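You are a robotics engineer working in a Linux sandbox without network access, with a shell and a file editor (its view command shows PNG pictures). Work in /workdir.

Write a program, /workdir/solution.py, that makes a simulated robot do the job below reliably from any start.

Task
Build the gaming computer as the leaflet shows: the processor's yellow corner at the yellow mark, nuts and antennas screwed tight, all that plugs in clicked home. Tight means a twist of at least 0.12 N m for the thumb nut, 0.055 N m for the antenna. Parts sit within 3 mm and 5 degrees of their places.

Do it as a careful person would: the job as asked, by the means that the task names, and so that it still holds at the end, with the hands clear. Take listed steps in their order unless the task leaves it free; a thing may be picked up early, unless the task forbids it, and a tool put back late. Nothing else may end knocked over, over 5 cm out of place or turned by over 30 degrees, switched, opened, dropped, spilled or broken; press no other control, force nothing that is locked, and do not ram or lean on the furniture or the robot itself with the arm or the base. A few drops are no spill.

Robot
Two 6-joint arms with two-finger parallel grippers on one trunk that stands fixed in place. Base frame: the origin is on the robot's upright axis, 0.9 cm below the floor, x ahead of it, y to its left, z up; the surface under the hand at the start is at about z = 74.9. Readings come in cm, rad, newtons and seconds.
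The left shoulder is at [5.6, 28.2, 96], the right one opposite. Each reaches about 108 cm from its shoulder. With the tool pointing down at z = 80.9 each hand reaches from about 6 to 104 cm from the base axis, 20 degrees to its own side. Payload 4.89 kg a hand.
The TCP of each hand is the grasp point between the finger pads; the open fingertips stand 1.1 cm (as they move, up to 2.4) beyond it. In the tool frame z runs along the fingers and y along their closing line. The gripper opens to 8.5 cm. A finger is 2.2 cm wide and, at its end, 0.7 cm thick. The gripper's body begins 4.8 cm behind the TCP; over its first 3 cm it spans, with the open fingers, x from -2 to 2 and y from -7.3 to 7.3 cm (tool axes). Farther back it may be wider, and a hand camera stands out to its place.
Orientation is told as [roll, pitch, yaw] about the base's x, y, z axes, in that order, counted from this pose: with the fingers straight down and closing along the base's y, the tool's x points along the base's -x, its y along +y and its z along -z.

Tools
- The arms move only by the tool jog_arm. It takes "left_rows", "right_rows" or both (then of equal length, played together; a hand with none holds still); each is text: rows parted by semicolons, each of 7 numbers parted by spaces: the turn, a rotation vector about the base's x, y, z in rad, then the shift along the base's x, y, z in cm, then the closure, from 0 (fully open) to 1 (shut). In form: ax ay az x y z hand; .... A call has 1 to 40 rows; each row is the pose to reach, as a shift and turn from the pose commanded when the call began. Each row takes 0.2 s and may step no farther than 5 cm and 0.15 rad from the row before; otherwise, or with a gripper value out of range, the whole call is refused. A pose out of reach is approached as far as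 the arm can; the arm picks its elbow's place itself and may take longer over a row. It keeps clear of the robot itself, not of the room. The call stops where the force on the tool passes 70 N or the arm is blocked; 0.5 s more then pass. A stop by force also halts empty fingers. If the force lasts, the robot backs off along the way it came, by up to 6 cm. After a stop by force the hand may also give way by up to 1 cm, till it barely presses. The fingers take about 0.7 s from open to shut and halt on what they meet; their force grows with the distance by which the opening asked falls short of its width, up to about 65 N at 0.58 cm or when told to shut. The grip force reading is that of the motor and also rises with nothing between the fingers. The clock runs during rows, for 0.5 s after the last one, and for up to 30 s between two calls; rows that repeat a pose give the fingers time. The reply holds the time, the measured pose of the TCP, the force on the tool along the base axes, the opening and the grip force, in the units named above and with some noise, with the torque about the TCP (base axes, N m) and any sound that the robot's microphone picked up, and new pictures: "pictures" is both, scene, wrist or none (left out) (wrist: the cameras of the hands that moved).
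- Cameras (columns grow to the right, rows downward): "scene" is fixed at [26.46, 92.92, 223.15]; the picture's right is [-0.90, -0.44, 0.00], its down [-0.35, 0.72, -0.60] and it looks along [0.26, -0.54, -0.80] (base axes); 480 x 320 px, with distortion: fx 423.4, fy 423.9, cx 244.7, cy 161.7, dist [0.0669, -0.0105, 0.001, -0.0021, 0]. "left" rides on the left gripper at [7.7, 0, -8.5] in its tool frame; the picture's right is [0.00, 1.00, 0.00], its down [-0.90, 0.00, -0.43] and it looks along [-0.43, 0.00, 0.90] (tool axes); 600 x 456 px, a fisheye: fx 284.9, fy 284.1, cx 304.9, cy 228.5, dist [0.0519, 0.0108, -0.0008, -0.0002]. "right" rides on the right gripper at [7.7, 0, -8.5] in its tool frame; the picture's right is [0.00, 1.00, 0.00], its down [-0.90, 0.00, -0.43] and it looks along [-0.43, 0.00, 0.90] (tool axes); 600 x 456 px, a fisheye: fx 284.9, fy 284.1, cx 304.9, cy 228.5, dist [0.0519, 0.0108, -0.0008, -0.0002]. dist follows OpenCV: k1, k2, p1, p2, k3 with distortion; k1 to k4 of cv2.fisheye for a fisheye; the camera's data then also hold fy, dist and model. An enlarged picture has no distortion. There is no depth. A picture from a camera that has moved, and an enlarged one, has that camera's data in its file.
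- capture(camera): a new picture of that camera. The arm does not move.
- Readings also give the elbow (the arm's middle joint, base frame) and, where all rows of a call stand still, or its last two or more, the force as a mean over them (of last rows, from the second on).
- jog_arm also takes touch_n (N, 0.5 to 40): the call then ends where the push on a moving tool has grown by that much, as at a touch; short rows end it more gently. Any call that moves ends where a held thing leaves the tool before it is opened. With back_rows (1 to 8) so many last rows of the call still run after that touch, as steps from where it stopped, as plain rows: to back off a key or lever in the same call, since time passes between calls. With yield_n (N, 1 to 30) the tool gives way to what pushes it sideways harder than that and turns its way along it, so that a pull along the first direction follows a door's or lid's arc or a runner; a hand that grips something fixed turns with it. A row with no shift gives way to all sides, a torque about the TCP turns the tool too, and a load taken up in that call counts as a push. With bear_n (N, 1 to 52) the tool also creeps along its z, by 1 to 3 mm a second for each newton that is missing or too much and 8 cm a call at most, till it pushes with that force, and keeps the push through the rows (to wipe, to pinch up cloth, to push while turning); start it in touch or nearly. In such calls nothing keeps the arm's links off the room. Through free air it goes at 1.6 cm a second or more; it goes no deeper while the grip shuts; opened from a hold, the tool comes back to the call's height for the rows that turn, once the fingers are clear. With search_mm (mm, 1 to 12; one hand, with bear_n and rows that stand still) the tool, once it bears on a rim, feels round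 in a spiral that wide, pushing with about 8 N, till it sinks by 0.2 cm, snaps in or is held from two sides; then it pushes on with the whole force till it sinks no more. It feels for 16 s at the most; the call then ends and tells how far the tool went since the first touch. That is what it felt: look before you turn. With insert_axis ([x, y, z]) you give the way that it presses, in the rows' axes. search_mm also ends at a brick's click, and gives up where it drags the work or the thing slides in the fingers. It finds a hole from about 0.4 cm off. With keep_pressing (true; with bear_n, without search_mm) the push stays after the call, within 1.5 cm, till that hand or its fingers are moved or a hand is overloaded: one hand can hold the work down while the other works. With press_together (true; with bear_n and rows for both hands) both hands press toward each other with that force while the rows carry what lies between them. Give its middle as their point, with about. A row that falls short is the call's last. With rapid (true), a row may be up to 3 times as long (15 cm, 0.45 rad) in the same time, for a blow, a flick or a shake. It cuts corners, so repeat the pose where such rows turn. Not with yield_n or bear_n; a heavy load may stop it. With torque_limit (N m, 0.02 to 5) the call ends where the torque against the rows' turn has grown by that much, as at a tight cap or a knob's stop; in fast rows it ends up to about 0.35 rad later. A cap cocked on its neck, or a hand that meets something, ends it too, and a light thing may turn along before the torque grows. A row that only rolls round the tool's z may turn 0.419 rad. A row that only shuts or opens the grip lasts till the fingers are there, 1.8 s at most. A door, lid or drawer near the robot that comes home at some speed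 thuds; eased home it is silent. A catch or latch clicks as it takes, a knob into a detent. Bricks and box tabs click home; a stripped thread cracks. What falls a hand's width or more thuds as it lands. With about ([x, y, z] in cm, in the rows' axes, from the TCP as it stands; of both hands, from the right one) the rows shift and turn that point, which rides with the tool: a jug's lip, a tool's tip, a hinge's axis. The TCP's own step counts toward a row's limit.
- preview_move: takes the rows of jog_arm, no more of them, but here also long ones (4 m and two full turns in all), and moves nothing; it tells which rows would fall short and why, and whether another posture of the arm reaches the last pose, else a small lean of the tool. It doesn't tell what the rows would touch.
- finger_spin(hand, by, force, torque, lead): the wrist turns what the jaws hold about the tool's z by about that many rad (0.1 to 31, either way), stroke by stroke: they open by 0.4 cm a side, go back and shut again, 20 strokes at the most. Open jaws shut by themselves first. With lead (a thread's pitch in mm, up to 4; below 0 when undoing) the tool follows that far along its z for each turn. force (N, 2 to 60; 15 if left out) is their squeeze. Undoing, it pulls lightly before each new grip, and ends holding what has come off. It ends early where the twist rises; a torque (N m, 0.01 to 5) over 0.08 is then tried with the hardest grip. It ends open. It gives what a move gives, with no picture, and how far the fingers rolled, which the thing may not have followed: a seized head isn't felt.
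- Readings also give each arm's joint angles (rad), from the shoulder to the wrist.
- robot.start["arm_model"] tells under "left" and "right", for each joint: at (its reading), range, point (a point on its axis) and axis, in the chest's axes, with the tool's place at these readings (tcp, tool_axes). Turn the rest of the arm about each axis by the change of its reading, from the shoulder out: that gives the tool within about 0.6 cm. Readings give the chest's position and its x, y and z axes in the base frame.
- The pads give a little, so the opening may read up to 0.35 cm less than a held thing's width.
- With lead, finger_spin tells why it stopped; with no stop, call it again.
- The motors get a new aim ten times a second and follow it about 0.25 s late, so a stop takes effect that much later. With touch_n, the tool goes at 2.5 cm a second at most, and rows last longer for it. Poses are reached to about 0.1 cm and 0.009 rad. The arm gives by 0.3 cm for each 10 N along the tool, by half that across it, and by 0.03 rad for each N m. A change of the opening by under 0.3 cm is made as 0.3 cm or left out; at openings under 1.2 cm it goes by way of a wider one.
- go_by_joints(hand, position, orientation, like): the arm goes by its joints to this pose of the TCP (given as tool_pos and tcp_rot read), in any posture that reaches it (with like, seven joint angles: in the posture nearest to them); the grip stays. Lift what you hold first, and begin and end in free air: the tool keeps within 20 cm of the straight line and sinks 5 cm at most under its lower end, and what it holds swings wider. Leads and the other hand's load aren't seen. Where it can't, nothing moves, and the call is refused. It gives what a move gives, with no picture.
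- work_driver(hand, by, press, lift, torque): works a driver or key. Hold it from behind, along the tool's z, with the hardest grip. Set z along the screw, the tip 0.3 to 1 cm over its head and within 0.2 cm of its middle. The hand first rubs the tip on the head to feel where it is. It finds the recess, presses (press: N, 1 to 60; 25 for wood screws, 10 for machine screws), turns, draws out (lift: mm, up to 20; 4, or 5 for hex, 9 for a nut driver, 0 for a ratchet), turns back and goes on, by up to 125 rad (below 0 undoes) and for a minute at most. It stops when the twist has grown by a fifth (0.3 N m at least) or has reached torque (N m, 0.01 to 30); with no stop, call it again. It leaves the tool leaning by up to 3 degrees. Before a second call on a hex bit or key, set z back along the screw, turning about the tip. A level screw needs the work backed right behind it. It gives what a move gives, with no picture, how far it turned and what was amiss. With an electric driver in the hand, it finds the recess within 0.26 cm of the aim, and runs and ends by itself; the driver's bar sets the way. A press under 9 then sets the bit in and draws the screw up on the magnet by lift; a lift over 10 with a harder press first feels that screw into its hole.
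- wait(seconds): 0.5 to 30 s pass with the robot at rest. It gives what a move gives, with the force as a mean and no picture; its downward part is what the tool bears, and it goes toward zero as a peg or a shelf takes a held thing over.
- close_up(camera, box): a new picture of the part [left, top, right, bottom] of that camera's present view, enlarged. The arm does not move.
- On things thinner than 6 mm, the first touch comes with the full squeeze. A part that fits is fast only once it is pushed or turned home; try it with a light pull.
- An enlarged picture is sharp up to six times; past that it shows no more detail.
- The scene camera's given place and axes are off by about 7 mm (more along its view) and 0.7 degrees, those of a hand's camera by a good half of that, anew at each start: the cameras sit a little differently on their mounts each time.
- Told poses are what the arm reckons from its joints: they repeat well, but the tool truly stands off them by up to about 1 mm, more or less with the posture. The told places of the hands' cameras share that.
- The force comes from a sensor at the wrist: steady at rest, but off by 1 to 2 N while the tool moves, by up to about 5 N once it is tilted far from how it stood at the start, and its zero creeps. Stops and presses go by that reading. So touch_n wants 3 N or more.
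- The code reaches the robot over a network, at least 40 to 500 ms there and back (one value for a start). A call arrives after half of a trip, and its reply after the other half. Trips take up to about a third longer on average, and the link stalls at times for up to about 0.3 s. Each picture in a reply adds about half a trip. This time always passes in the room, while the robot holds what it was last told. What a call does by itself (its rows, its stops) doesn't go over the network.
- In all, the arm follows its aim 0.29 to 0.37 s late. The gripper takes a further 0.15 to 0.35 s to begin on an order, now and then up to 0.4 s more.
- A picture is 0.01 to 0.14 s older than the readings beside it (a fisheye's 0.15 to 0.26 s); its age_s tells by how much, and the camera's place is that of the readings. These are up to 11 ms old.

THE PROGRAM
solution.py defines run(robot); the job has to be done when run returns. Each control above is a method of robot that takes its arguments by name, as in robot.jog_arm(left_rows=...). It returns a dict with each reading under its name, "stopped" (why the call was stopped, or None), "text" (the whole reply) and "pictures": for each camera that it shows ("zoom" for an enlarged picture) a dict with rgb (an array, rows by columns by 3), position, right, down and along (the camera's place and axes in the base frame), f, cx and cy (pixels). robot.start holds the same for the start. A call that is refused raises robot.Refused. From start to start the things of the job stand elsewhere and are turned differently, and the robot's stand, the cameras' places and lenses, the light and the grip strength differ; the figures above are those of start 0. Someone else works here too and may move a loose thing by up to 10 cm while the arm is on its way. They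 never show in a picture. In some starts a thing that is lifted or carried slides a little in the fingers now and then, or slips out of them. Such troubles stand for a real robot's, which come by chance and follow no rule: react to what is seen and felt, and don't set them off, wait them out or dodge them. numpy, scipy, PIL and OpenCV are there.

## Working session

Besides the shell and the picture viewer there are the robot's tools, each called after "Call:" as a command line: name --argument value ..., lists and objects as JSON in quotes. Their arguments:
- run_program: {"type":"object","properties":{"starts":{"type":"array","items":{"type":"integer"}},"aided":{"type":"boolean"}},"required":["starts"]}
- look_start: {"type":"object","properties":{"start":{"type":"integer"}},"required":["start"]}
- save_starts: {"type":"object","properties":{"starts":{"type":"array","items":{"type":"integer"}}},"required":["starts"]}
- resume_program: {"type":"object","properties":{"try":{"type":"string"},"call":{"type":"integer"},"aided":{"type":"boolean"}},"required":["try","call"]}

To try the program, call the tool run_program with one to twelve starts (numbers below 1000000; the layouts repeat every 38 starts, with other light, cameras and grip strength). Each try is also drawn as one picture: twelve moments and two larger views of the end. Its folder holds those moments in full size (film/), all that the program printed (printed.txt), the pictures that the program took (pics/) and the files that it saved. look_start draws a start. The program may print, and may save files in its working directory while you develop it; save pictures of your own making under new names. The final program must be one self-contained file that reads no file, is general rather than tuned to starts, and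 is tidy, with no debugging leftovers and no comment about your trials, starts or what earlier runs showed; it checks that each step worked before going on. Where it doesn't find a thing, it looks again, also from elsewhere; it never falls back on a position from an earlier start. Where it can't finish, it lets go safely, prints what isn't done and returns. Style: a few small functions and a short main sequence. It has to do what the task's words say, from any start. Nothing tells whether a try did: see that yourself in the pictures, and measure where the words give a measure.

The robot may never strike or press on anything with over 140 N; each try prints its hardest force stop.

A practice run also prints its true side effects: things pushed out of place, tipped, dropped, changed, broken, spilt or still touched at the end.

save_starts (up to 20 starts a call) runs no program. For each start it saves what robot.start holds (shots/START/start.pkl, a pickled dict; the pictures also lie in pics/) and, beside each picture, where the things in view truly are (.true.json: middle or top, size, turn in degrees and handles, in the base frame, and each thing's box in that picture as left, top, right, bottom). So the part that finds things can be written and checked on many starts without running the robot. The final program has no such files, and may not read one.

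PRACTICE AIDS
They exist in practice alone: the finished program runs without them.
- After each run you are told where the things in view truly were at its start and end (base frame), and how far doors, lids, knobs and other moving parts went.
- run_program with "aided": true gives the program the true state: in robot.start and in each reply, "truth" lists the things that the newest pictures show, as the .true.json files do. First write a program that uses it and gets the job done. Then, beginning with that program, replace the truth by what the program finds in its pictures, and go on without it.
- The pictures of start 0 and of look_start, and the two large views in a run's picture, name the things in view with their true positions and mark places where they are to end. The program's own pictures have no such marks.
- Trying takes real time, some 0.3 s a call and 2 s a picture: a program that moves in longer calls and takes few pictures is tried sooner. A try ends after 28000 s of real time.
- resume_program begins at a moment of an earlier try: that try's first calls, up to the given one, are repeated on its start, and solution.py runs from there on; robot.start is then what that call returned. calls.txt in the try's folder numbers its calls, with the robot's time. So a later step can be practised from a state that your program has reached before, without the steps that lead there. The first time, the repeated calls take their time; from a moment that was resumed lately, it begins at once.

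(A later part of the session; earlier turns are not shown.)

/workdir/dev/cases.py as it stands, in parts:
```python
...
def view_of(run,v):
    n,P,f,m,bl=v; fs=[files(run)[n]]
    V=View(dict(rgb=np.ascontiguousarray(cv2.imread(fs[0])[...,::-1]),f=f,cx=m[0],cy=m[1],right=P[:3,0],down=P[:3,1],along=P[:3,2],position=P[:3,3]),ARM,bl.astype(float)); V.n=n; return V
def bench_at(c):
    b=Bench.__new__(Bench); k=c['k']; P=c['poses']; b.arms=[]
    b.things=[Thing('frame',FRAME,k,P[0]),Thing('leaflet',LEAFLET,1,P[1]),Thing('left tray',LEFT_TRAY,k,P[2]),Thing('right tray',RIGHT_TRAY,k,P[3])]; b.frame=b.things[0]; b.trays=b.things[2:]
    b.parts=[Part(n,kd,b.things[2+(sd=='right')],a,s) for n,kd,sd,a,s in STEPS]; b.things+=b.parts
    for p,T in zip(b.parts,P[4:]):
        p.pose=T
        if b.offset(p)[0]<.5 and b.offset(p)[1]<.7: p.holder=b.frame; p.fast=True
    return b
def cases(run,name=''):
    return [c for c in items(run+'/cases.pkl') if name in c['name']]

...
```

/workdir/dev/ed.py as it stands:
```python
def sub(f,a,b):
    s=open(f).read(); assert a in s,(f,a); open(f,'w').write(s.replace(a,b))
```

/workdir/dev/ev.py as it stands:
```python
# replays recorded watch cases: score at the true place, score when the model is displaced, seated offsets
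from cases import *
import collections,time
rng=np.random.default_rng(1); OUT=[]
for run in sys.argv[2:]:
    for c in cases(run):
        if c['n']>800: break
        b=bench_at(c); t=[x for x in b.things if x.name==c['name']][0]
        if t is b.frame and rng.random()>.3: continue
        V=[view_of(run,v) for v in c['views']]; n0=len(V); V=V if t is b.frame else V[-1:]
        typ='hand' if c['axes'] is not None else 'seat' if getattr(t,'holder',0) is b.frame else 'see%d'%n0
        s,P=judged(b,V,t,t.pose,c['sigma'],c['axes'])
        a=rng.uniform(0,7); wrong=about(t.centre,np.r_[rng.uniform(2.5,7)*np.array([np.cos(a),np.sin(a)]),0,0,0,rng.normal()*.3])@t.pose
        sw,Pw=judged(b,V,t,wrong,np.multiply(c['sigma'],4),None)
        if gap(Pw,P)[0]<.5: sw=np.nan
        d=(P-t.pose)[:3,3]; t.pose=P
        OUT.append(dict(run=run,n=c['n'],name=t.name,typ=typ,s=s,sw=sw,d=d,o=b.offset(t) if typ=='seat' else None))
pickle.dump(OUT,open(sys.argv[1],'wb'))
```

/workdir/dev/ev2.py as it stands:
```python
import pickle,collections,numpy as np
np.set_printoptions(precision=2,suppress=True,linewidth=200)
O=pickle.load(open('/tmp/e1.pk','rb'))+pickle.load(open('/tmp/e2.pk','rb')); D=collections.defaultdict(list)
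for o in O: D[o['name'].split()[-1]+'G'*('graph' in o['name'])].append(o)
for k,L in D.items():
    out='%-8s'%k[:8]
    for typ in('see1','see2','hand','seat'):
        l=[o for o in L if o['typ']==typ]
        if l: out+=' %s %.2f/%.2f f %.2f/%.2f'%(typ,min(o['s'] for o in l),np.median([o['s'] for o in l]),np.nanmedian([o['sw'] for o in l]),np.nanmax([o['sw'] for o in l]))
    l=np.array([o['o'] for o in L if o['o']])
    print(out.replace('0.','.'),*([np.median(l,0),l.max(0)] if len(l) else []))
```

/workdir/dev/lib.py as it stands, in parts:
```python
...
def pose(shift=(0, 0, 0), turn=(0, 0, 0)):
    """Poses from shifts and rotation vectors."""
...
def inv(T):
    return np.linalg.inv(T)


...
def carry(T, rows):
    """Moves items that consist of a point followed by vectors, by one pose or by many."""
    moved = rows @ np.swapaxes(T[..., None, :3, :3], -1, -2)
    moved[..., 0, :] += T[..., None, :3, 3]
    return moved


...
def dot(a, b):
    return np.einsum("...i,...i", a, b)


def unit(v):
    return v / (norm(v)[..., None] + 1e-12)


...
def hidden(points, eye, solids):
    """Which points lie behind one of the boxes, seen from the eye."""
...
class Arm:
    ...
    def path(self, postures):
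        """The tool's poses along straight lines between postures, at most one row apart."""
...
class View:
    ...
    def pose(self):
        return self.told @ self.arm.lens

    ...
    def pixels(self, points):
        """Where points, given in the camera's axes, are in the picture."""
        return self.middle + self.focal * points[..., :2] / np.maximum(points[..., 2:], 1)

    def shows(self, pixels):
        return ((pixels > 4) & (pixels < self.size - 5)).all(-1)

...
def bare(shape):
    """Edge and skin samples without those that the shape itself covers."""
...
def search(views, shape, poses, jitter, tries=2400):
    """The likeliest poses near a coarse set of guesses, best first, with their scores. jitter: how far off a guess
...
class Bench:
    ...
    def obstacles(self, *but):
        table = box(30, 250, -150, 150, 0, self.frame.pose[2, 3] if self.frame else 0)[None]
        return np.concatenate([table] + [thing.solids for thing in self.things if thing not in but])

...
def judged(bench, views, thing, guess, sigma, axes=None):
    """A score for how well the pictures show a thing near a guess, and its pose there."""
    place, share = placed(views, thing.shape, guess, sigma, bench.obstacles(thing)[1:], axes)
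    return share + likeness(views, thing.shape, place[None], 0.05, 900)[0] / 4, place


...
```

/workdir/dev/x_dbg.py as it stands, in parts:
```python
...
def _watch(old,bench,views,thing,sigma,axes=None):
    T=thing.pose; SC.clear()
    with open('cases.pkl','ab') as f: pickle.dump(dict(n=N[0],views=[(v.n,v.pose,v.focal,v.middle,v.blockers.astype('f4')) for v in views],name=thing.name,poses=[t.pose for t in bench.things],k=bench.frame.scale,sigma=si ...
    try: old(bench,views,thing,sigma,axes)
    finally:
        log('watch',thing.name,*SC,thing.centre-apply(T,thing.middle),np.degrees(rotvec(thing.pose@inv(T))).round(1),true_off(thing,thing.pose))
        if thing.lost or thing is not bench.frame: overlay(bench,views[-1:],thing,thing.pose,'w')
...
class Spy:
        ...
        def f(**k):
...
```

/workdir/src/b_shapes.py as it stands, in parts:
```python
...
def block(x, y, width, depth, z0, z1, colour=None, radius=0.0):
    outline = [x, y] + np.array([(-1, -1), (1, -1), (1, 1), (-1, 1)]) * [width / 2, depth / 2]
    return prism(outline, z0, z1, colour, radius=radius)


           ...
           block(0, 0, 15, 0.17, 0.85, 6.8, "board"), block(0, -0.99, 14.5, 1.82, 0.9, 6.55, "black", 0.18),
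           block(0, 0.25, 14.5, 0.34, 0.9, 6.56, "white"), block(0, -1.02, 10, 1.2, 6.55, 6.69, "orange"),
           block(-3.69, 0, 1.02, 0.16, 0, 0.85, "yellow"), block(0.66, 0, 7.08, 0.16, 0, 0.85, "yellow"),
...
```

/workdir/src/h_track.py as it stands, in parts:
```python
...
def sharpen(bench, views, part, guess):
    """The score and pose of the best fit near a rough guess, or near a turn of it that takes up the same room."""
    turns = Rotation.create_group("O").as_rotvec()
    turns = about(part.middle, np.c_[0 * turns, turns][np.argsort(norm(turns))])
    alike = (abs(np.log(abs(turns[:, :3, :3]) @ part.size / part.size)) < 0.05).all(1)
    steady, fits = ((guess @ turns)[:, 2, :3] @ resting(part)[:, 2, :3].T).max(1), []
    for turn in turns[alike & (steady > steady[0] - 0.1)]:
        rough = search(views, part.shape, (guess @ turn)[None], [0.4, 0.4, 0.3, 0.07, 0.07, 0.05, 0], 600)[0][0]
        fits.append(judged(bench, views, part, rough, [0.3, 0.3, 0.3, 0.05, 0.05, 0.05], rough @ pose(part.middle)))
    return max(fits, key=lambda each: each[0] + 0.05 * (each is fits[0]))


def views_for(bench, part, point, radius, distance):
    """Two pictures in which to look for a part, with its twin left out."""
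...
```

```bash
cd /workdir; cat dev/x_dbg.py; cat dev/build.py dev/ed.py dev/loc.py dev/brief.py dev/blob.py; ls dev runs | head -150
```

```text
import pickle,re,time,types,traceback
np.set_printoptions(precision=2,suppress=True,linewidth=220)
N=[0]; TRUTH=[]; CASES=[]
def log(*a):
    s=re.sub(r'\s+',' ',' '.join(map(str,a))).replace('[ ','[').replace(' ]',']')
    with open('log.txt','a') as f: print(re.sub(r'(?<![\d.])0\.(?=\d)','.',s),file=f)
def true_off(thing,place):
    c=apply(place,thing.middle); L=[t for t in TRUTH if thing.name.split()[-1] in t['name'] and 'centre' in t]
    if not L: return ''
    t=min(L,key=lambda t:norm(c-t['centre'])); return 'TRUE %s tilt %s'%((t['centre']-c).round(2),t.get('tilt'))
def overlay(bench,views,thing,place,tag):
  for i,v in enumerate(views):
    im=np.ascontiguousarray(v.rgb[...,::-1]); P=inv(v.pose)@place; blockers=np.concatenate([o.solids for o in bench.things if o is not thing])
    try:
        px,tn,*_=edge_rows(v,thing.shape,np.concatenate([blockers,v.blockers]),P,[P])
        for p,t in zip(px,tn): cv2.line(im,tuple(np.rint((p-2*t)*16).astype(int).tolist()),tuple(np.rint((p+2*t)*16).astype(int).tolist()),(255,0,255),1,8,4)
    except Exception as e: pass
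    cv2.imwrite('%s%04d%s_%s.jpg'%(tag,N[0],'abc'[i]*(len(views)>1),thing.name.split()[-1]),im)
def wrap(f):
    old=globals()[f.__name__[1:]]; globals()[f.__name__[1:]]=functools.wraps(old)(lambda *a,**k:f(old,*a,**k))
SC=[]
@wrap
def _placed(old,*a,**k):
    r=old(*a,**k); SC.append('%.2f'%r[1]); return r
@wrap
def _judged(old,*a,**k):
    r=old(*a,**k); SC[-1]+='/%.2f'%r[0]; return r
@wrap
def _watch(old,bench,views,thing,sigma,axes=None):
    T=thing.pose; SC.clear()
    with open('cases.pkl','ab') as f: pickle.dump(dict(n=N[0],views=[(v.n,v.pose,v.focal,v.middle,v.blockers.astype('f4')) for v in views],name=thing.name,poses=[t.pose for t in bench.things],k=bench.frame.scale,sigma=sigma,axes=axes,truth=[t for t in TRUTH if thing.name.split()[-1] in t['name']]),f)
    try: old(bench,views,thing,sigma,axes)
    finally:
        log('watch',thing.name,*SC,thing.centre-apply(T,thing.middle),np.degrees(rotvec(thing.pose@inv(T))).round(1),true_off(thing,thing.pose))
        if thing.lost or thing is not bench.frame: overlay(bench,views[-1:],thing,thing.pose,'w')
@wrap
def _sharpen(old,bench,views,part,guess):
    SC.clear(); r=old(bench,views,part,guess); log('sharpen',*SC,apply(r[1],part.middle),'up',r[1][2,:3],true_off(part,r[1])); overlay(bench,views,part,r[1],'s'); return r
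@wrap
def _adjust(old,b,*a):
    SC.clear(); old(b,*a); log('adjust',*SC,'k %.4f'%b.frame.scale,true_off(b.frame,b.frame.pose))
@wrap
def _next_move(old,b,p):
    m=old(b,p); log('plan',m.arm.side,m.skill.__name__,'%.1f'%m.cost,'' if m.grip is None else 'z %s w %.2f'%(m.grip.tool[:3,2],m.grip.width)); return m
@wrap
def _stroke(old,arm,part,grip,tools,squeeze):
    r=old(arm,part,grip,tools,squeeze); log('stroke %.3f'%r,'sq %.2f'%squeeze,len(tools)); return r
_seated=Bench.seated
def seated(b,p): log('offset',np.array(b.offset(p)),p.fast); return _seated(b,p)
Bench.seated=seated
_jog=Arm.jog
def jog(a,tools,**k):
    r=_jog(a,tools,**k); e=(a.tool-tools[-1])[:3,3]
    with open('miss.txt','a') as f: print(N[0],a.side,int(bool(k)),int(bool(r)),*e.round(3),*rotvec(a.tool@inv(tools[-1])).round(4),file=f)
    if norm(e)>.13 and not r and 'bear_n' not in k: log('miss',e)
    return r
Arm.jog=jog
@wrap
def _advance(old,b,p):
    if not any(a.load for a in b.arms): snap(b)
    try: old(b,p)
    except (Trouble,b.robot.Refused) as e: log('TROUBLE',N[0],p.name,e); raise
@wrap
def _install(old,b,p):
    if not p.fast: log('=====',p.name,N[0]); old(b,p)
_look=Bench.look
def look(b,*a,**k):
    v=_look(b,*a,**k); v.n=N[0]; return v
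Bench.look=look
_press=Arm.press
def press(a,*x,**k):
    _press(a,*x,**k)
    if a.load: log('height',np.array(B[0].offset(a.load)))
Arm.press=press
class Spy:
    def __init__(s,r): s.r=r; s.start=r.start; s.Refused=r.Refused
    def __getattr__(s,n):
        def f(**k):
            r=getattr(s.r,n)(**k); N[0]+=1
            if 'truth' in r: TRUTH[:]=r['truth'] if isinstance(r['truth'],list) else r['truth']['things']
            if n not in('close_up','preview_move'):
                sd=k.get('hand') or ('left' if 'left_rows' in k else 'right')
                ex={a[-11:]:b for a,b in r.items() if not re.match('left|right|chest|clock|text|pictures|truth|stopped',a)}
                st=(r['stopped'] or '').replace('the force on the tool changed by as much as was asked','touch').split('; the commanded')[0].replace('stopped in ','')
                log(N[0],'%.0fs'%r['clock'],sd[0],k.get(sd+'_rows','').count(';')+1,*['%s=%s'%x for x in k.items() if 'rows' not in x[0] and x[0] not in('hand','insert_axis')],np.array(r[sd+'_tool_pos']),'F',np.array(r[sd+'_force']),'Mz',r[sd+'_wrist_torque'][2],'w',r[sd+'_gripper_width'],r[sd+'_finger_force'],st[:250],ex or '',*[l for l in r['text'].split('\n') if not re.match('left|right|chest|clock|stopped|heard|the (left|right) tool went',l)])
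            return r
        return f
def snap(b):
    sp=b.robot; st=dict(start={k:v for k,v in sp.start.items() if k not in('truth','text','arm_model')},n=N[0],k=b.frame.scale,lens=[a.lens for a in b.arms],op=[a.opening for a in b.arms],aim=[a.aim for a in b.arms],poses=[t.pose for t in b.things],lk=b.things[1].scale,
       parts=[(p.fast,p.lost,p.strayed,b.things.index(p.holder) if p.holder in b.things else None) for p in b.parts])
    st['start']['pictures']={k:{a:(c.shape if a=='rgb' else c) for a,c in v.items()} for k,v in st['start']['pictures'].items()}
    with open('snaps.pkl','ab') as f: pickle.dump(st,f)
    log('snap',N[0])
B=[]
@wrap
def _look_around(old,b):
    B.append(b)
    if 'STATE' not in globals(): return old(b)
    st=STATE; k=st['k']; P=st['poses']
    b.things=[Thing('frame',FRAME,k,P[0]),Thing('leaflet',LEAFLET,st['lk'],P[1]),Thing('left tray',LEFT_TRAY,k,P[2]),Thing('right tray',RIGHT_TRAY,k,P[3])]; b.frame=b.things[0]; b.trays=b.things[2:]
    b.parts=[Part(n,kd,b.things[2+(sd=='right')],a,c) for n,kd,sd,a,c in STEPS]; b.things+=b.parts
    for p,T,(d,l,sy,h) in zip(b.parts,P[4:],st['parts']): p.pose,p.fast,p.lost,p.strayed,p.holder=T,d,l,sy,None if h is None else b.things[h]
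    for a,l,o,m in zip(b.arms,st['lens'],st['op'],st['aim']): a.lens,a.opening,a.aim,a.tool,a.width=l,o,m,m,o
@wrap
def _run(old,robot):
    sp=Spy(robot)
    if 'BLOB' in globals():
        import base64; st=globals()['STATE']=pickle.loads(base64.b64decode(BLOB)); sp.start=st['start']; N[0]=st['n']
        for v in sp.start['pictures'].values(): v['rgb']=np.zeros(v['rgb'],np.uint8)
    try: old(sp)
    except Exception: log('CRASH',traceback.format_exc()); print(traceback.format_exc()[-700:])
import sys,glob
extra=sys.argv[1:]
src=''.join(open(f).read() for f in sorted(glob.glob('/workdir/src/*.py')))
open('/workdir/dev/lib.py','w').write(src)
open('/workdir/solution.py','w').write(src.rstrip()+'\n'+''.join('\n\n'+open(f).read() for f in extra))
def sub(f,a,b):
    s=open(f).read(); assert a in s,(f,a); open(f,'w').write(s.replace(a,b))
# replays recorded sharpen calls (from the log) 
from cases import *
import lib,re
np.set_printoptions(precision=2)
SC=[]; _j=lib.judged
def j(*a,**k): r=_j(*a,**k); SC.append('%.2f'%r[0]); return r
lib.judged=j
def sharpens(run):
    n=0; name=None; S=list(items(run+'/snaps.pkl'))
    for l in open(run+'/log.txt'):
        m=re.match(r'(\d+) \d+s',l)
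        if m: n=int(m.group(1))
        if l.startswith('====='): name=' '.join(l.split()[1:-1])
        if l.startswith('sharpen'):
            ns=[k for k in files(run) if k<=n+1][-2:]; st=[s for s in S if s['n']<=n][-1]; b=bench_at(st); v=[np.array(x.split(),float) for x in re.findall(r'\[(.*?)\]',l)]
            yield n,b,[p for p in b.parts if p.name==name][0],ns,v[0]+v[2] if len(v)>2 else v[0]
if __name__=='__main__':
  for run in sys.argv[3:]:
    for n,b,p,ns,true in [x for x in sharpens(run) if sys.argv[1] in x[2].name][:int(sys.argv[2])]:
        V=[view_at(run,k) for k in ns]; SC.clear()
        for v in V: v.blockers=np.concatenate([v.blockers]+[o.solids for o in b.parts if o.kind is p.kind and o is not p])
        v=V[0]; d=v.pose[:3,:3]@np.r_[(300-v.middle)/v.focal,1]; mid=v.pose[:3,3]+d*(b.frame.pose[2,3]+2-v.pose[2,3])/d[2]
        s,P=sharpen(b,V,p,spot(b,V,p,mid,13)); print(run[-2:],n,p.name[-6:],*SC,'up',P[2,:3],'yaw %.0f'%np.degrees(np.arctan2(P[1,0],P[0,0])),'err %.2f'%norm(apply(P,p.middle)-true),'off %.0f'%norm(mid-true),flush=True)
import sys,re
# one line per part: plans, presses, offsets, troubles
for run in sys.argv[1:]:
    print('##',run); out=''; t=''
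    for l in open(run+'/log.txt'):
        l=l.strip()
        if l.startswith('====='): print(out); w=l.split(); out=w[-2][:5]+' '+w[-1]+':'
        elif l.startswith('plan'): w=l.split(); z=re.search(r'z \[(.*?)\]',l); out+=' %s-%s'%(w[1][0].upper(),w[2][:5])+(z.group(1).split()[2] if z else '')
        elif l.startswith('height'): out+=' h'+l.split()[2]
        elif l.startswith('offset'): out+=' o'+l[7:l.index(']')+1]
        elif l.startswith('stroke'): out+=' %d'%(100*float(l.split()[1]))
        elif re.match('TROUBLE|CRASH|CRACK',l): out+=' **'+(l[8:90] if l[0]=='T' else l[-300:])+';'
        elif re.match(r'\d+ \d+s',l):
            t=l.split()[1]; m=re.search(r'bear_n=(\d+)',l)
            if m: out+=' p'+m.group(1)+'s'*('search' in l)
            m=re.search(r"heard': '(\w+)",l)
            if m: out+=' '+m.group(1).upper()
    print(out,t)
import sys,pickle,base64
def items(p):
    with open(p,'rb') as f:
        while True:
            try: yield pickle.load(f)
            except EOFError: return
if __name__=='__main__':
    st=[s for s in items(sys.argv[1]+'/snaps.pkl') if s['n']==int(sys.argv[2])][0]
    open('/workdir/dev/x_blob.py','w').write('BLOB=%r\n'%base64.b64encode(pickle.dumps(st)))
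dev:
M0.pk
a1.py
a2.py
ba.py
ba2.py
blob.py
brief.py
build.py
cal.py
cal2.py
cal3.py
card.py
card2.py
cards.pk
cases.py
d1.py
d2.py
d3.py
dims.py
ds.py
ed.py
ev.py
ev.sh
ev2.py
ev3.py
fitlib.py
fr.png
frame1.pk
frameT.pk
he0.pk
he006.pk
he007.pk
layout.py
leaf.png
lib.py
lib0.py
loc.py
lt.png
m.png
m1.py
m2.py
m3.py
m4.py
m5.py
m6.py
mA.png
mB.png
mC.png
mont.py
pads.py
pads2.py
poses0.pk
rt.png
seg.py
sim.py
slots.pk
stitch.py
t.py
tab.py
tab2.py
vt.py
x_cal.py
x_crack.py
x_dbg.py
x_drag.py
x_mech.py
x_survey.py

runs:
002_start1
003_start0
004_start0
006_start0
007_start0
008_start0
009_start0
010_start0
011_start0
011_start6
012_start1
012_start10
012_start12
012_start13
012_start14
012_start17
012_start19
012_start22
012_start23
012_start24
012_start4
012_start7
013_start13
013_start15
013_start19
013_start51
014_start0
014_start2
015_start2
015_start38
015_start5
015_start9
016_start0
016_start1
016_start18
016_start19
016_start3
016_start5
017_start0
017_start5
018_start0
018_start1
018_start18
018_start19
018_start3
018_start5
```

```bash
cd /workdir; cat dev/cases.py; cat dev/ev.sh; python dev/brief.py runs/018_start{1,3,19} | cut -c1-330
```

```text
import sys,os,glob,json,pickle,types
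sys.path.insert(0,'/workdir/dev')
from lib import *
from blob import items
np.set_printoptions(precision=3,suppress=True,linewidth=200)
ARM=types.SimpleNamespace(lens=np.eye(4))
@functools.lru_cache(None)
def files(run):
    ns=[int(l.split()[0]) for l in open(run+'/calls.txt') if 'close_up' in l]; fs=sorted(glob.glob(run+'/pics/*zoom.png'),key=lambda f:int(f.split('/')[-1].split('_')[0]))
    return dict(zip(ns[::-1],fs[::-1])) if 'resum' in run else dict(zip(ns,fs))
def view_of(run,v):
    n,P,f,m,bl=v; fs=[files(run)[n]]
    V=View(dict(rgb=np.ascontiguousarray(cv2.imread(fs[0])[...,::-1]),f=f,cx=m[0],cy=m[1],right=P[:3,0],down=P[:3,1],along=P[:3,2],position=P[:3,3]),ARM,bl.astype(float)); V.n=n; return V
def bench_at(c):
    b=Bench.__new__(Bench); k=c['k']; P=c['poses']; b.arms=[]
    b.things=[Thing('frame',FRAME,k,P[0]),Thing('leaflet',LEAFLET,1,P[1]),Thing('left tray',LEFT_TRAY,k,P[2]),Thing('right tray',RIGHT_TRAY,k,P[3])]; b.frame=b.things[0]; b.trays=b.things[2:]
    b.parts=[Part(n,kd,b.things[2+(sd=='right')],a,s) for n,kd,sd,a,s in STEPS]; b.things+=b.parts
    for p,T in zip(b.parts,P[4:]):
        p.pose=T
        if b.offset(p)[0]<.5 and b.offset(p)[1]<.7: p.holder=b.frame; p.fast=True
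    return b
def cases(run,name=''):
    return [c for c in items(run+'/cases.pkl') if name in c['name']]

@functools.lru_cache(None)
def lens_of(run): return next(items(run+'/snaps.pkl'))['lens']
@functools.lru_cache(None)
def sides(run):
    S={}
    for l in open(run+'/log.txt'):
        w=l.split()
        if w[0].isdigit() and w[1].endswith('s'): S[int(w[0])]=w[2]
    return S
def view_at(run,n):
    j=json.load(open(files(run)[n][:-3]+'json')); S=sides(run); sd=S[max(k for k in S if k<n)]
    return view_of(run,(n,camera_pose(j)@lens_of(run)[sd=='r'],j['f'],(j['cx'],j['cy']),carry(camera_pose(j)@inv(from_axes(Y,[-.9,0,-.43],[-.43,0,.9],[7.7,0,-8.5])),gripper(8.5))))
OMP_NUM_THREADS=1 python dev/ev.py /tmp/e1.pk runs/018_start{0,1,3} & OMP_NUM_THREADS=1 python dev/ev.py /tmp/e2.pk runs/018_start{5,18,19}; wait; python dev/ev2.py
## runs/018_start1

proce 24: L-mount-1. p8 h-.06 o[.05 -.07 0.]
coole 45: L-mount-1. p8 h.18 o[.08 .12 .02]
nut 66: L-mount-1. **80 first thumb nut the frame is not where it was; L-mount-1. p8 h.45 o[.09 .29 0.] 0 2 0 0 0 1 1 0 -1 1 0 0 1 1 2 6 7 22 22 o[.03 .01 0.]
nut 179: L-mount-1. p8 h.43 o[.04 .32 0.] 0 0 1 0 -1 0 0 0 0 1 0 1 2 22 22 o[.03 .04 0.]
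fan 268: L-mount-1. p8 h.09 p25 h.06 p38 SNAP h-.06 o[.09 -.12 .01]
fan 291: L-mount-1. p8 h.07 p25 SNAP h-.12 o[.07 -.07 .01]
sink 313: L-mount-1. p8 SNAP h.03 o[.08 .15 .03]
stick 334: R-mount-.99 p8 SNAP h-.01 o[.02 -0. .01]
stick 356: R-mount-.97 p8 SNAP h-.01 o[.03 -.01 .01]
modul 377: R-mount-1. p8 h.47 p25 SNAP h-.09 o[.03 .01 0.]
card 399: R-mount-1. p8 h.6 p15 h.53 p25 h.48 p38 SNAP h-.03 o[.02 -.02 .01]
card 423: o[45.33 .88 1.45] R-push o[47.9 .3 1.46] R-push o[47.28 .33 1.54] R-push o[46.67 .34 1.63] R-push o[45.64 .4 1.69] R-hand_0. **507 graphics card the fingers met something on the way to it; o[45.6 .44 1.69] R-hand_0. **527 graphics card it has slid in the fingers; R-hand_.01 L-mount-.99 p8 h.06 p25 h.04 p38 h-.01 p52 SN
drive 553: R-mount-1. p8 h.9 p25 SNAP h-.05 o[.02 .02 0.]
drive 576: R-mount-1. p8 h.99 p25 SNAP h-.1 o[.01 -0. .01]
drive 598: R-mount-.99 p8 h.86 p25 SNAP h.01 o[.02 0. 0.]
key 620: R-mount-.97 p8 h.67 p15 h.41 p25 SNAP h.08 o[.03 .05 .01]
anten 643: L-mount-1. p8 h.39 o[.02 .24 0.] 0 0 0 0 0 -1 12 12 o[0. .06 .01]
anten 705: L-mount-1. p8 h.41 o[.03 .24 0.] 1 0 0 1 -1 1 12 12 o[.01 .1 0.] **CRACKTEST second antenna; 2036s
## runs/018_start3

proce 24: L-mount-1. p8 h-.01 o[0. .03 .01]
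coole 45: L-mount-1. p8 h.11 o[.06 .11 .01]
nut 66: L-mount-1. p8 h.43 o[.05 .37 0.] 0 -1 -1 1 0 -2 2 2 2 0 1 0 0 2 22 6 22 22 o[.03 .04 0.]
nut 168: L-mount-1. p8 h.45 o[.05 .35 .01] -1 1 -2 1 0 1 -2 1 -1 -2 1 1 8 22 22 o[.03 .07 0.]
fan 258: L-mount-1. p8 h.02 p25 h.01 p38 h-.01 p52 h-.33 o[.11 .03 .01] p20 p36 p52 SNAP o[.12 -.05 .03]
fan 292: L-mount-1. p8 h.05 p25 h.04 p38 h-.12 p52 h-.34 o[.05 .07 0.] p20 p36 p52 SNAP o[.11 -.05 .02]
sink 326: L-mount-1. p8 h.22 p25 h.19 p38 h.12 p52 h-.32 o[.07 .25 .03] p20 p36 p52 p52 o[.03 .12 .01] **361 heat sink it did not click; o[.43 .59 0.] R-mount-1. p8 h.68 p15 h.66 p10s h.53 **394 heat sink it does not go into its seat; R-mount-1. p8 h.35 p15 h.34 p10s h.33 **405 heat sink it does not go into its seat; R-mount-1. 
stick 427: R-mount-1. p8 SNAP h.02 o[.08 .02 .02]
stick 448: R-mount-1. p8 h.59 p15 h.57 p10s h.51 **467 second memory stick it does not go into its seat; R-mount-1. **470 second memory stick it has slid in the fingers; R-mount-1. p8 SNAP h.03 o[.03 0. .01]
modul 483: R-mount-1. p8 h.77 p15 h.69 p10s h.81 **502 power module it does not go into its seat; R-mount-1. p8 h.71 p15 h.62 p10s h.7 **513 power module it does not go into its seat; R-mount-1. p8 h.69 p15 h.61 p10s h.67 **524 power module it does not go into its seat; R-mount-1. p8 h.71 p15 h.64 p10s h.73 **535 power module it
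card 586: R-mount-1. p8 h.54 p25 h.26 p38 SNAP h-.13 o[.02 0. 0.]
card 609: o[33.12 .07 2.11] R-hand_0. L-mount-.99 p8 h.26 p25 h.25 p38 SNAP h.11 o[.03 .02 0.]
drive 653: R-mount-.97 **665 purple drive it has slid in the fingers; R-mount-.97 p8 h.78 p25 SNAP h.02 o[.06 .03 .01]
drive 679: R-mount-.99 p8 h.55 p25 SNAP h-0. o[.01 0. 0.]
drive 701: R-mount-.97 p8 h.69 p25 SNAP h-.01 o[.06 -.01 .01]
key 723: R-mount-.92 p8 h.4 p25 SNAP h.04 o[.1 .12 .08]
anten 745: L-mount-1. p8 h.4 o[.09 .14 .01] 1 1 -1 0 -1 12 12 o[.02 .15 0.]
anten 803: L-mount-1. p8 h.35 o[0. .25 0.] 2 -1 1 0 1 12 12 o[.01 .02 .01] **CRACKTEST second antenna; 2530s
## runs/018_start19

proce 24: L-mount-1. p8 h-.04 o[.11 -.11 .04]
coole 45: L-mount-1. **53 cooler it slipped out of the fingers; o[25.76 -2.12 1.21] L-mount-1. p8 h.12 o[.02 .01 .02]
nut 83: L-mount-1. p8 h.35 o[.04 .28 0.] 0 1 0 -2 1 1 -1 0 1 2 0 0 22 6 22 22 o[.01 0. 0.]
nut 176: L-mount-1. p8 h.31 o[.04 .3 0.] 0 0 0 2 -1 1 1 -1 1 0 2 22 1 22 7 9 8 22 22 o[.05 .07 0.]
fan 281: L-mount-1. **288 first fan the fingers met something on the way to it; **291 first fan the left tray is not to be seen; o[22.02 -5.13 .38] L-mount-1. **312 first fan it has slid in the fingers; L-mount-1. p8 SNAP h-.08 o[.14 -.03 .02]
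fan 325: L-mount-.99 p8 SNAP h-.04 o[.1 -.03 0.]
sink 346: L-mount-1. p8 h.21 p25 SNAP h.07 o[.08 .14 .02]
stick 368: L-mount-.97 p8 SNAP h.02 o[.02 .01 0.]
stick 389: L-mount-.97 p8 SNAP h0. o[.01 -0. 0.]
modul 410: R-set_d-1. L-mount-1. p8 h.56 p25 SNAP h-.09 o[.08 .03 .03]
card 448: R-hand_-.71 L-mount-.71 p8 h.51 p25 h.25 p38 SNAP h-.09 o[.01 .04 .01]
card 482: o[30.62 -.03 1.85] R-push o[33.38 .05 1.69] R-hand_0. L-mount-1. p8 h.61 p15 h.45 p25 h.37 p38 h.26 p52 h-.47 o[.1 .1 .01] p20 p36 SNAP o[.14 .17 .01]
drive 554: R-mount-.87 p8 h1.1 p25 SNAP h.02 o[.03 .02 .01]
drive 577: R-mount-.87 p8 h1.06 p25 SNAP h.01 o[.05 .02 .01]
drive 599: R-mount-.87 p8 h1. p25 SNAP h-.06 o[.01 -.01 0.]
key 621: L-mount-.92 p8 h.61 p25 SNAP h.25 o[.02 .15 .01]
anten 644: L-mount-1. p8 h.27 o[.02 .22 0.] -1 0 0 1 12 12 o[0. -.02 .01]
anten 698: L-mount-1. p8 h.27 o[.01 .2 .01] -1 -1 -1 -2 12 12 o[.03 .07 0.] **CRACKTEST second antenna; 1944s
```

```bash
cd /workdir; cat > dev/col.py <<'E'
from cases import *
import collections
name=sys.argv[1]
for run in sys.argv[2:]:
    acc=collections.defaultdict(list)
    for c in cases(run,name):
        b=bench_at(c); p=[t for t in b.things if t.name==c['name']][0]
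        v=view_of(run,c['views'][-1])
        s,P=judged(b,[v],p,p.pose,c['sigma'],c['axes'])
        if s<.7: continue
        e,sk,co=bare(p.shape); L=inv(v.pose)@P; f=carry(L,sk); px=v.pixels(f[:,0])
        ok=(dot(unit(f[:,0]),unit(f[:,1]))<-.2)&v.shows(px)
        ok[ok]=~hidden(f[ok,0]+.03*unit(f[ok,1]),np.zeros(3),np.concatenate([carry(L,p.shape.cores),carry(inv(v.pose),np.concatenate([v.blockers,b.obstacles(p)[1:]]))]))
        for k in set(zip(co[ok],map(tuple,unit(sk[ok,1]).round()))):
            m=ok&(co==k[0])&(unit(sk[:,1]).round()==k[1]).all(1)
            if m.sum()>3: acc[k].append(np.median(v.rgb[px[m,1].astype(int),px[m,0].astype(int)],0))
    print(run)
    for k in sorted(acc): print('  ',k[0],[int(x) for x in k[1]],*[a.astype(int) for a in acc[k][:5]])
E
python dev/col.py graph runs/018_start{1,3,19,18}; ls runs/018_start0/s*card* | head -8;  ls runs/018_start18/s*card* | head -8
```

```text
runs/018_start1
   black [0, 0, 1] [31 40 39] [61 90 62] [101 100  97] [91 90 88] [93 93 89]
   black [1, 0, 0] [36 36 36] [33 30 26]
   board [0, 0, 1] [ 70 126  90] [63 92 63] [103 139 108] [ 93 117 100] [ 95 130 106]
   board [1, 0, 0] [32 53 39] [37 54 39]
   orange [0, 0, 1] [174  96  53] [183 102  60] [206 162 123] [185 127  88] [192 129  88]
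   white [0, 0, 1] [ 83 106 105] [ 96 109  98] [191 202 204] [185 197 198] [193 204 205]
   white [0, 1, 0] [173 177 171] [217 226 229] [229 239 240] [208 217 220] [223 231 233]
   white [1, 0, 0] [62 74 57] [61 75 59]
   yellow [0, 1, 0] [231 217 154] [243 219 124] [221 204 129] [236 207 103] [241 209 101]
runs/018_start3
   black [-1, 0, 0] [31 28 21] [23 22 18] [44 48 46]
   black [0, 0, 1] [117 119  84] [87 94 92] [75 82 84] [77 86 85]
   board [-1, 0, 0] [29 34 24] [28 45 30] [44 82 64]
   board [0, 0, 1] [108 156 138] [ 75 132 121] [ 66 116 105] [ 71 123 113]
   orange [0, 0, 1] [215 186 107] [206 153  56] [186 138  50] [184 137  53]
   white [-1, 0, 0] [47 56 41] [49 53 36] [ 95 105  93]
   white [0, 0, 1] [224 249 253] [192 221 235] [169 196 208] [171 197 209]
   white [0, 1, 0] [233 251 253] [220 241 242] [109 116 105]
   yellow [0, 1, 0] [230 243 124] [210 215  83] [120 105  17]
runs/018_start19
   black [0, 0, -1] [51 38 34]
   black [0, 0, 1] [183 156 171] [146 122 137] [151 127 134]
   board [0, 0, -1] [47 72 59]
   board [0, 0, 1] [174 215 197] [117 181 150] [122 166 141]
   orange [0, 0, 1] [255 238 233] [254 160 122] [255 171 129]
   white [0, 0, -1] [146 119  97]
   white [0, 0, 1] [254 254 254] [253 252 254] [254 250 254]
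   white [0, 1, 0] [206 206 242] [250 253 255] [240 246 255] [221 220 252]
   yellow [0, 0, -1] [120  73  34]
   yellow [0, 1, 0] [225 169  68] [252 252 243] [241 249 255] [210 138  46]
runs/018_start18
   black [0, 0, -1] [249 210 183]
   board [0, 0, -1] [143 184 156]
   white [0, 0, -1] [255 255 255]
   yellow [0, 0, -1] [206 236 213]
runs/018_start0/s0418a_card.jpg
runs/018_start0/s0418b_card.jpg
runs/018_start0/s0422a_card.jpg
runs/018_start0/s0422b_card.jpg
runs/018_start0/s0426a_card.jpg
runs/018_start0/s0426b_card.jpg
runs/018_start0/s0430a_card.jpg
runs/018_start0/s0430b_card.jpg
runs/018_start18/s0519a_card.jpg
runs/018_start18/s0519b_card.jpg
runs/018_start18/s0523a_card.jpg
runs/018_start18/s0523b_card.jpg
runs/018_start18/s0527a_card.jpg
runs/018_start18/s0527b_card.jpg
runs/018_start18/s0531a_card.jpg
runs/018_start18/s0531b_card.jpg
```

```bash
cd /workdir; cat dev/mont.py; python dev/mont.py 4 400 runs/018_start0/s04{18,22}?_card.jpg runs/018_start18/s05{19,23}?_card.jpg
```

```text
import sys,pickle,glob,cv2,numpy as np
def mont(fs,n,s,out='dev/m.png'):
    ims=[]
    for f in fs:
        i=pickle.load(open(f,'rb'))['rgb'] if f.endswith('pkl') else cv2.imread(f)[...,::-1]
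        k=s/max(i.shape[:2]); i=cv2.resize(i,None,fx=k,fy=k,interpolation=3); i=np.pad(i,((0,max(0,s-i.shape[0])),(0,max(0,s-i.shape[1])),(0,0)))[:s,:s].copy()
        cv2.putText(i,f.split('/')[-1][:-4],(3,14),0,.5,(255,255,0),1); ims.append(i)
    while len(ims)%n: ims.append(ims[0]*0)
    cv2.imwrite(out,np.vstack([np.hstack(ims[i:i+n]) for i in range(0,len(ims),n)])[...,::-1])
if __name__=='__main__': mont(sys.argv[3:],int(sys.argv[1]),int(sys.argv[2]))
```

View /workdir/dev/m.png

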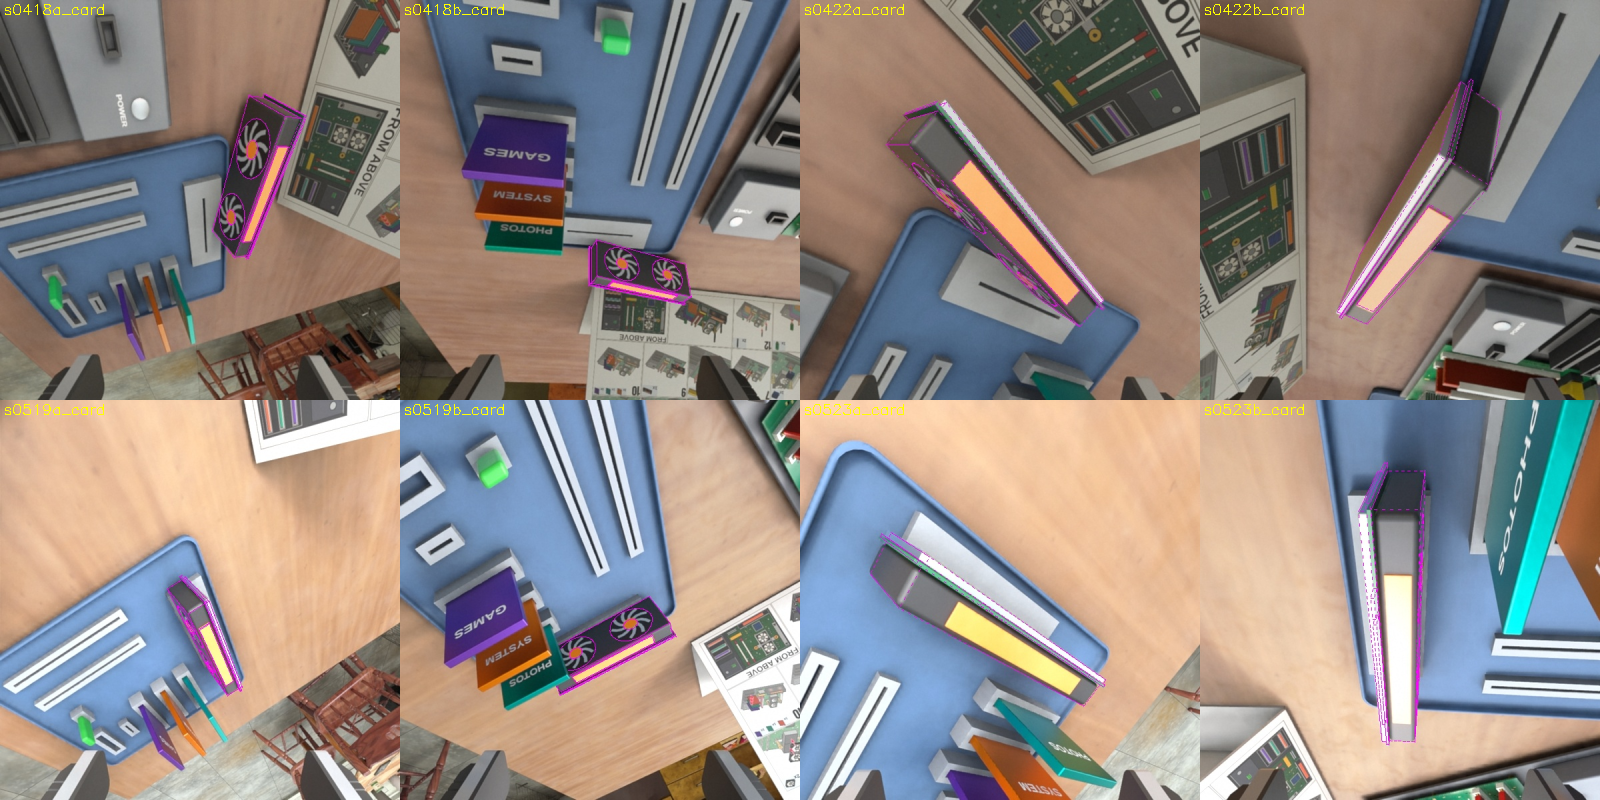

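```bash
cd /workdir; cat > /tmp/e.py <<'E'
import sys; sys.path.insert(0,'/workdir/dev')
from ed import sub
sub('src/b_shapes.py','block(0, -1.02, 10, 1.2, 6.55, 6.69, "orange")','block(0, -1.02, 10, 1.2, 6.55, 6.69)')
sub('src/h_track.py','''    for turn in turns[alike & (steady > steady[0] - 0.1)]:
        rough = search(views, part.shape, (guess @ turn)[None], [0.4, 0.4, 0.3, 0.07, 0.07, 0.05, 0], 600)[0][0]
        fits.append(judged(bench, views, part, rough, [0.3, 0.3, 0.3, 0.05, 0.05, 0.05], rough @ pose(part.middle)))
    return max(fits, key=lambda each: each[0] + 0.05 * (each is fits[0]))
''','''    for turn in turns[alike & (steady > steady[0] - 0.1)]:
        rough = search(views, part.shape, (guess @ turn)[None], [0.4, 0.4, 0.3, 0.07, 0.07, 0.05, 0], 600)[0][0]
        tries = [judged(bench, views, part, T, [0.3, 0.3, 0.3, 0.05, 0.05, 0.05], T @ pose(part.middle))
                 for T in (rough, guess @ turn)]
        fits.append(max(tries, key=lambda each: each[0]))
    return max(fits, key=lambda each: each[0] + 0.05 * (each is fits[0]))
''')
sub('dev/x_dbg.py','def _watch(old,bench,views,thing,sigma,axes=None):','def _watch(old,bench,views,thing,sigma,axes=None,*a,**k):')
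sub('dev/x_dbg.py','try: old(bench,views,thing,sigma,axes)','try: old(bench,views,thing,sigma,axes,*a,**k)')
E
python /tmp/e.py; python dev/build.py dev/x_dbg.py; export OMP_NUM_THREADS=1; (timeout 560 python dev/loc.py graph 8 runs/018_start{0,5,3} > /tmp/l1 & timeout 560 python dev/loc.py graph 8 runs/018_start{18,19,1} > /tmp/l2; wait); cat /tmp/l1 /tmp/l2
```

```text
t0 417 s card 0.63 0.64 0.27 0.28 up [ 0.03 -0.12  0.99] yaw -104 err 0.02 off 5
t0 421 s card 0.33 0.35 0.24 0.30 up [ 0.1  -0.25  0.96] yaw 89 err 11.79 off 2
t0 425 s card 0.67 0.69 0.33 0.35 up [ 0.04 -0.12  0.99] yaw -104 err 0.03 off 10
t0 429 s card 0.69 0.68 0.24 0.22 up [ 0.03 -0.13  0.99] yaw -104 err 0.09 off 2
t0 433 s card 0.44 0.44 0.48 0.38 0.30 0.31 0.27 0.23 up [0.   0.99 0.14] yaw -178 err 19.06 off 22
t0 437 s card 0.70 0.70 0.45 0.44 up [ 0.04 -0.12  0.99] yaw -104 err 0.05 off 9
t0 441 s card 0.65 0.65 0.29 0.22 up [ 0.04 -0.12  0.99] yaw -104 err 0.01 off 2
t0 445 s card 0.39 0.34 0.29 0.28 0.20 0.25 0.23 0.20 up [ 0.37  0.85 -0.36] yaw -104 err 15.83 off 18
t5 454 s card 0.64 0.64 0.26 0.29 up [ 0. -0.  1.] yaw -88 err 0.04 off 5
t5 458 s card 0.89 0.89 0.36 0.32 up [-0.    0.01  1.  ] yaw -88 err 0.10 off 2
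t3 615 s card 0.95 0.95 0.91 0.89 0.39 0.40 0.45 0.42 up [-0.    1.   -0.01] yaw 94 err 0.10 off 7
t3 619 s card 0.61 0.61 0.82 0.83 0.25 0.25 0.32 0.30 up [-0.    1.    0.02] yaw 94 err 0.11 off 3
18 518 s card 0.64 0.62 0.42 0.32 up [-0.01  0.    1.  ] yaw -88 err 0.15 off 5
18 522 s card 0.72 0.71 0.37 0.37 up [-0.  0.  1.] yaw -88 err 0.13 off 3
18 526 s card 0.66 0.67 0.40 0.30 up [-0.  0.  1.] yaw -88 err 0.12 off 3
18 530 s card 0.68 0.69 0.48 0.49 up [-0.   -0.01  1.  ] yaw -88 err 0.13 off 2
18 534 s card 0.40 0.41 0.18 0.18 up [ 0.02 -0.47  0.88] yaw 97 err 28.00 off 18
18 538 s card 0.78 0.78 0.35 0.36 up [-0.    0.01  1.  ] yaw -88 err 0.18 off 3
18 542 s card 0.39 0.40 0.18 0.22 up [-0.05  0.1   0.99] yaw -175 err 23.92 off 18
18 546 s card 0.68 0.68 0.22 0.22 up [-0.    0.01  1.  ] yaw -87 err 0.16 off 2
19 489 s card 0.67 0.69 0.75 0.79 0.25 0.25 0.26 0.26 up [0.01 1.   0.  ] yaw 87 err 0.15 off 14
19 493 s card 1.03 1.02 0.76 0.76 0.32 0.32 0.43 0.41 up [-0.    1.    0.02] yaw 87 err 0.06 off 1
19 509 s card 0.96 0.96 0.78 0.75 0.30 0.29 0.27 0.25 up [0. 1. 0.] yaw 64 err 0.13 off 3
t1 429 s card 0.98 0.96 0.74 0.71 0.39 0.40 0.42 0.43 up [0.  1.  0.1] yaw -83 err 0.08 off 2
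t1 433 s card 0.90 0.90 0.76 0.77 0.29 0.22 0.31 0.32 up [0.01 1.   0.07] yaw -83 err 0.06 off 2
t1 450 s card 0.91 0.91 0.79 0.79 0.32 0.35 0.33 0.32 up [0.06 0.99 0.15] yaw -105 err 0.08 off 2
t1 462 s card 1.10 1.09 0.80 0.79 0.34 0.32 0.33 0.38 up [0.06 0.99 0.09] yaw -112 err 0.15 off 4
t1 466 s card 1.04 1.05 0.85 0.84 0.28 0.28 0.37 0.36 up [0.06 0.99 0.11] yaw -112 err 0.11 off 2
t1 479 s card 0.88 0.89 0.74 0.75 0.31 0.28 0.23 0.28 up [0.06 1.   0.07] yaw -122 err 0.09 off 5
t1 483 s card 1.12 1.12 0.91 0.89 0.41 0.26 0.39 0.36 up [0.06 1.   0.07] yaw -122 err 0.10 off 2
t1 499 s card 1.10 1.06 0.93 0.93 0.41 0.37 0.48 0.39 up [0.07 1.   0.06] yaw -130 err 0.06 off 2
```

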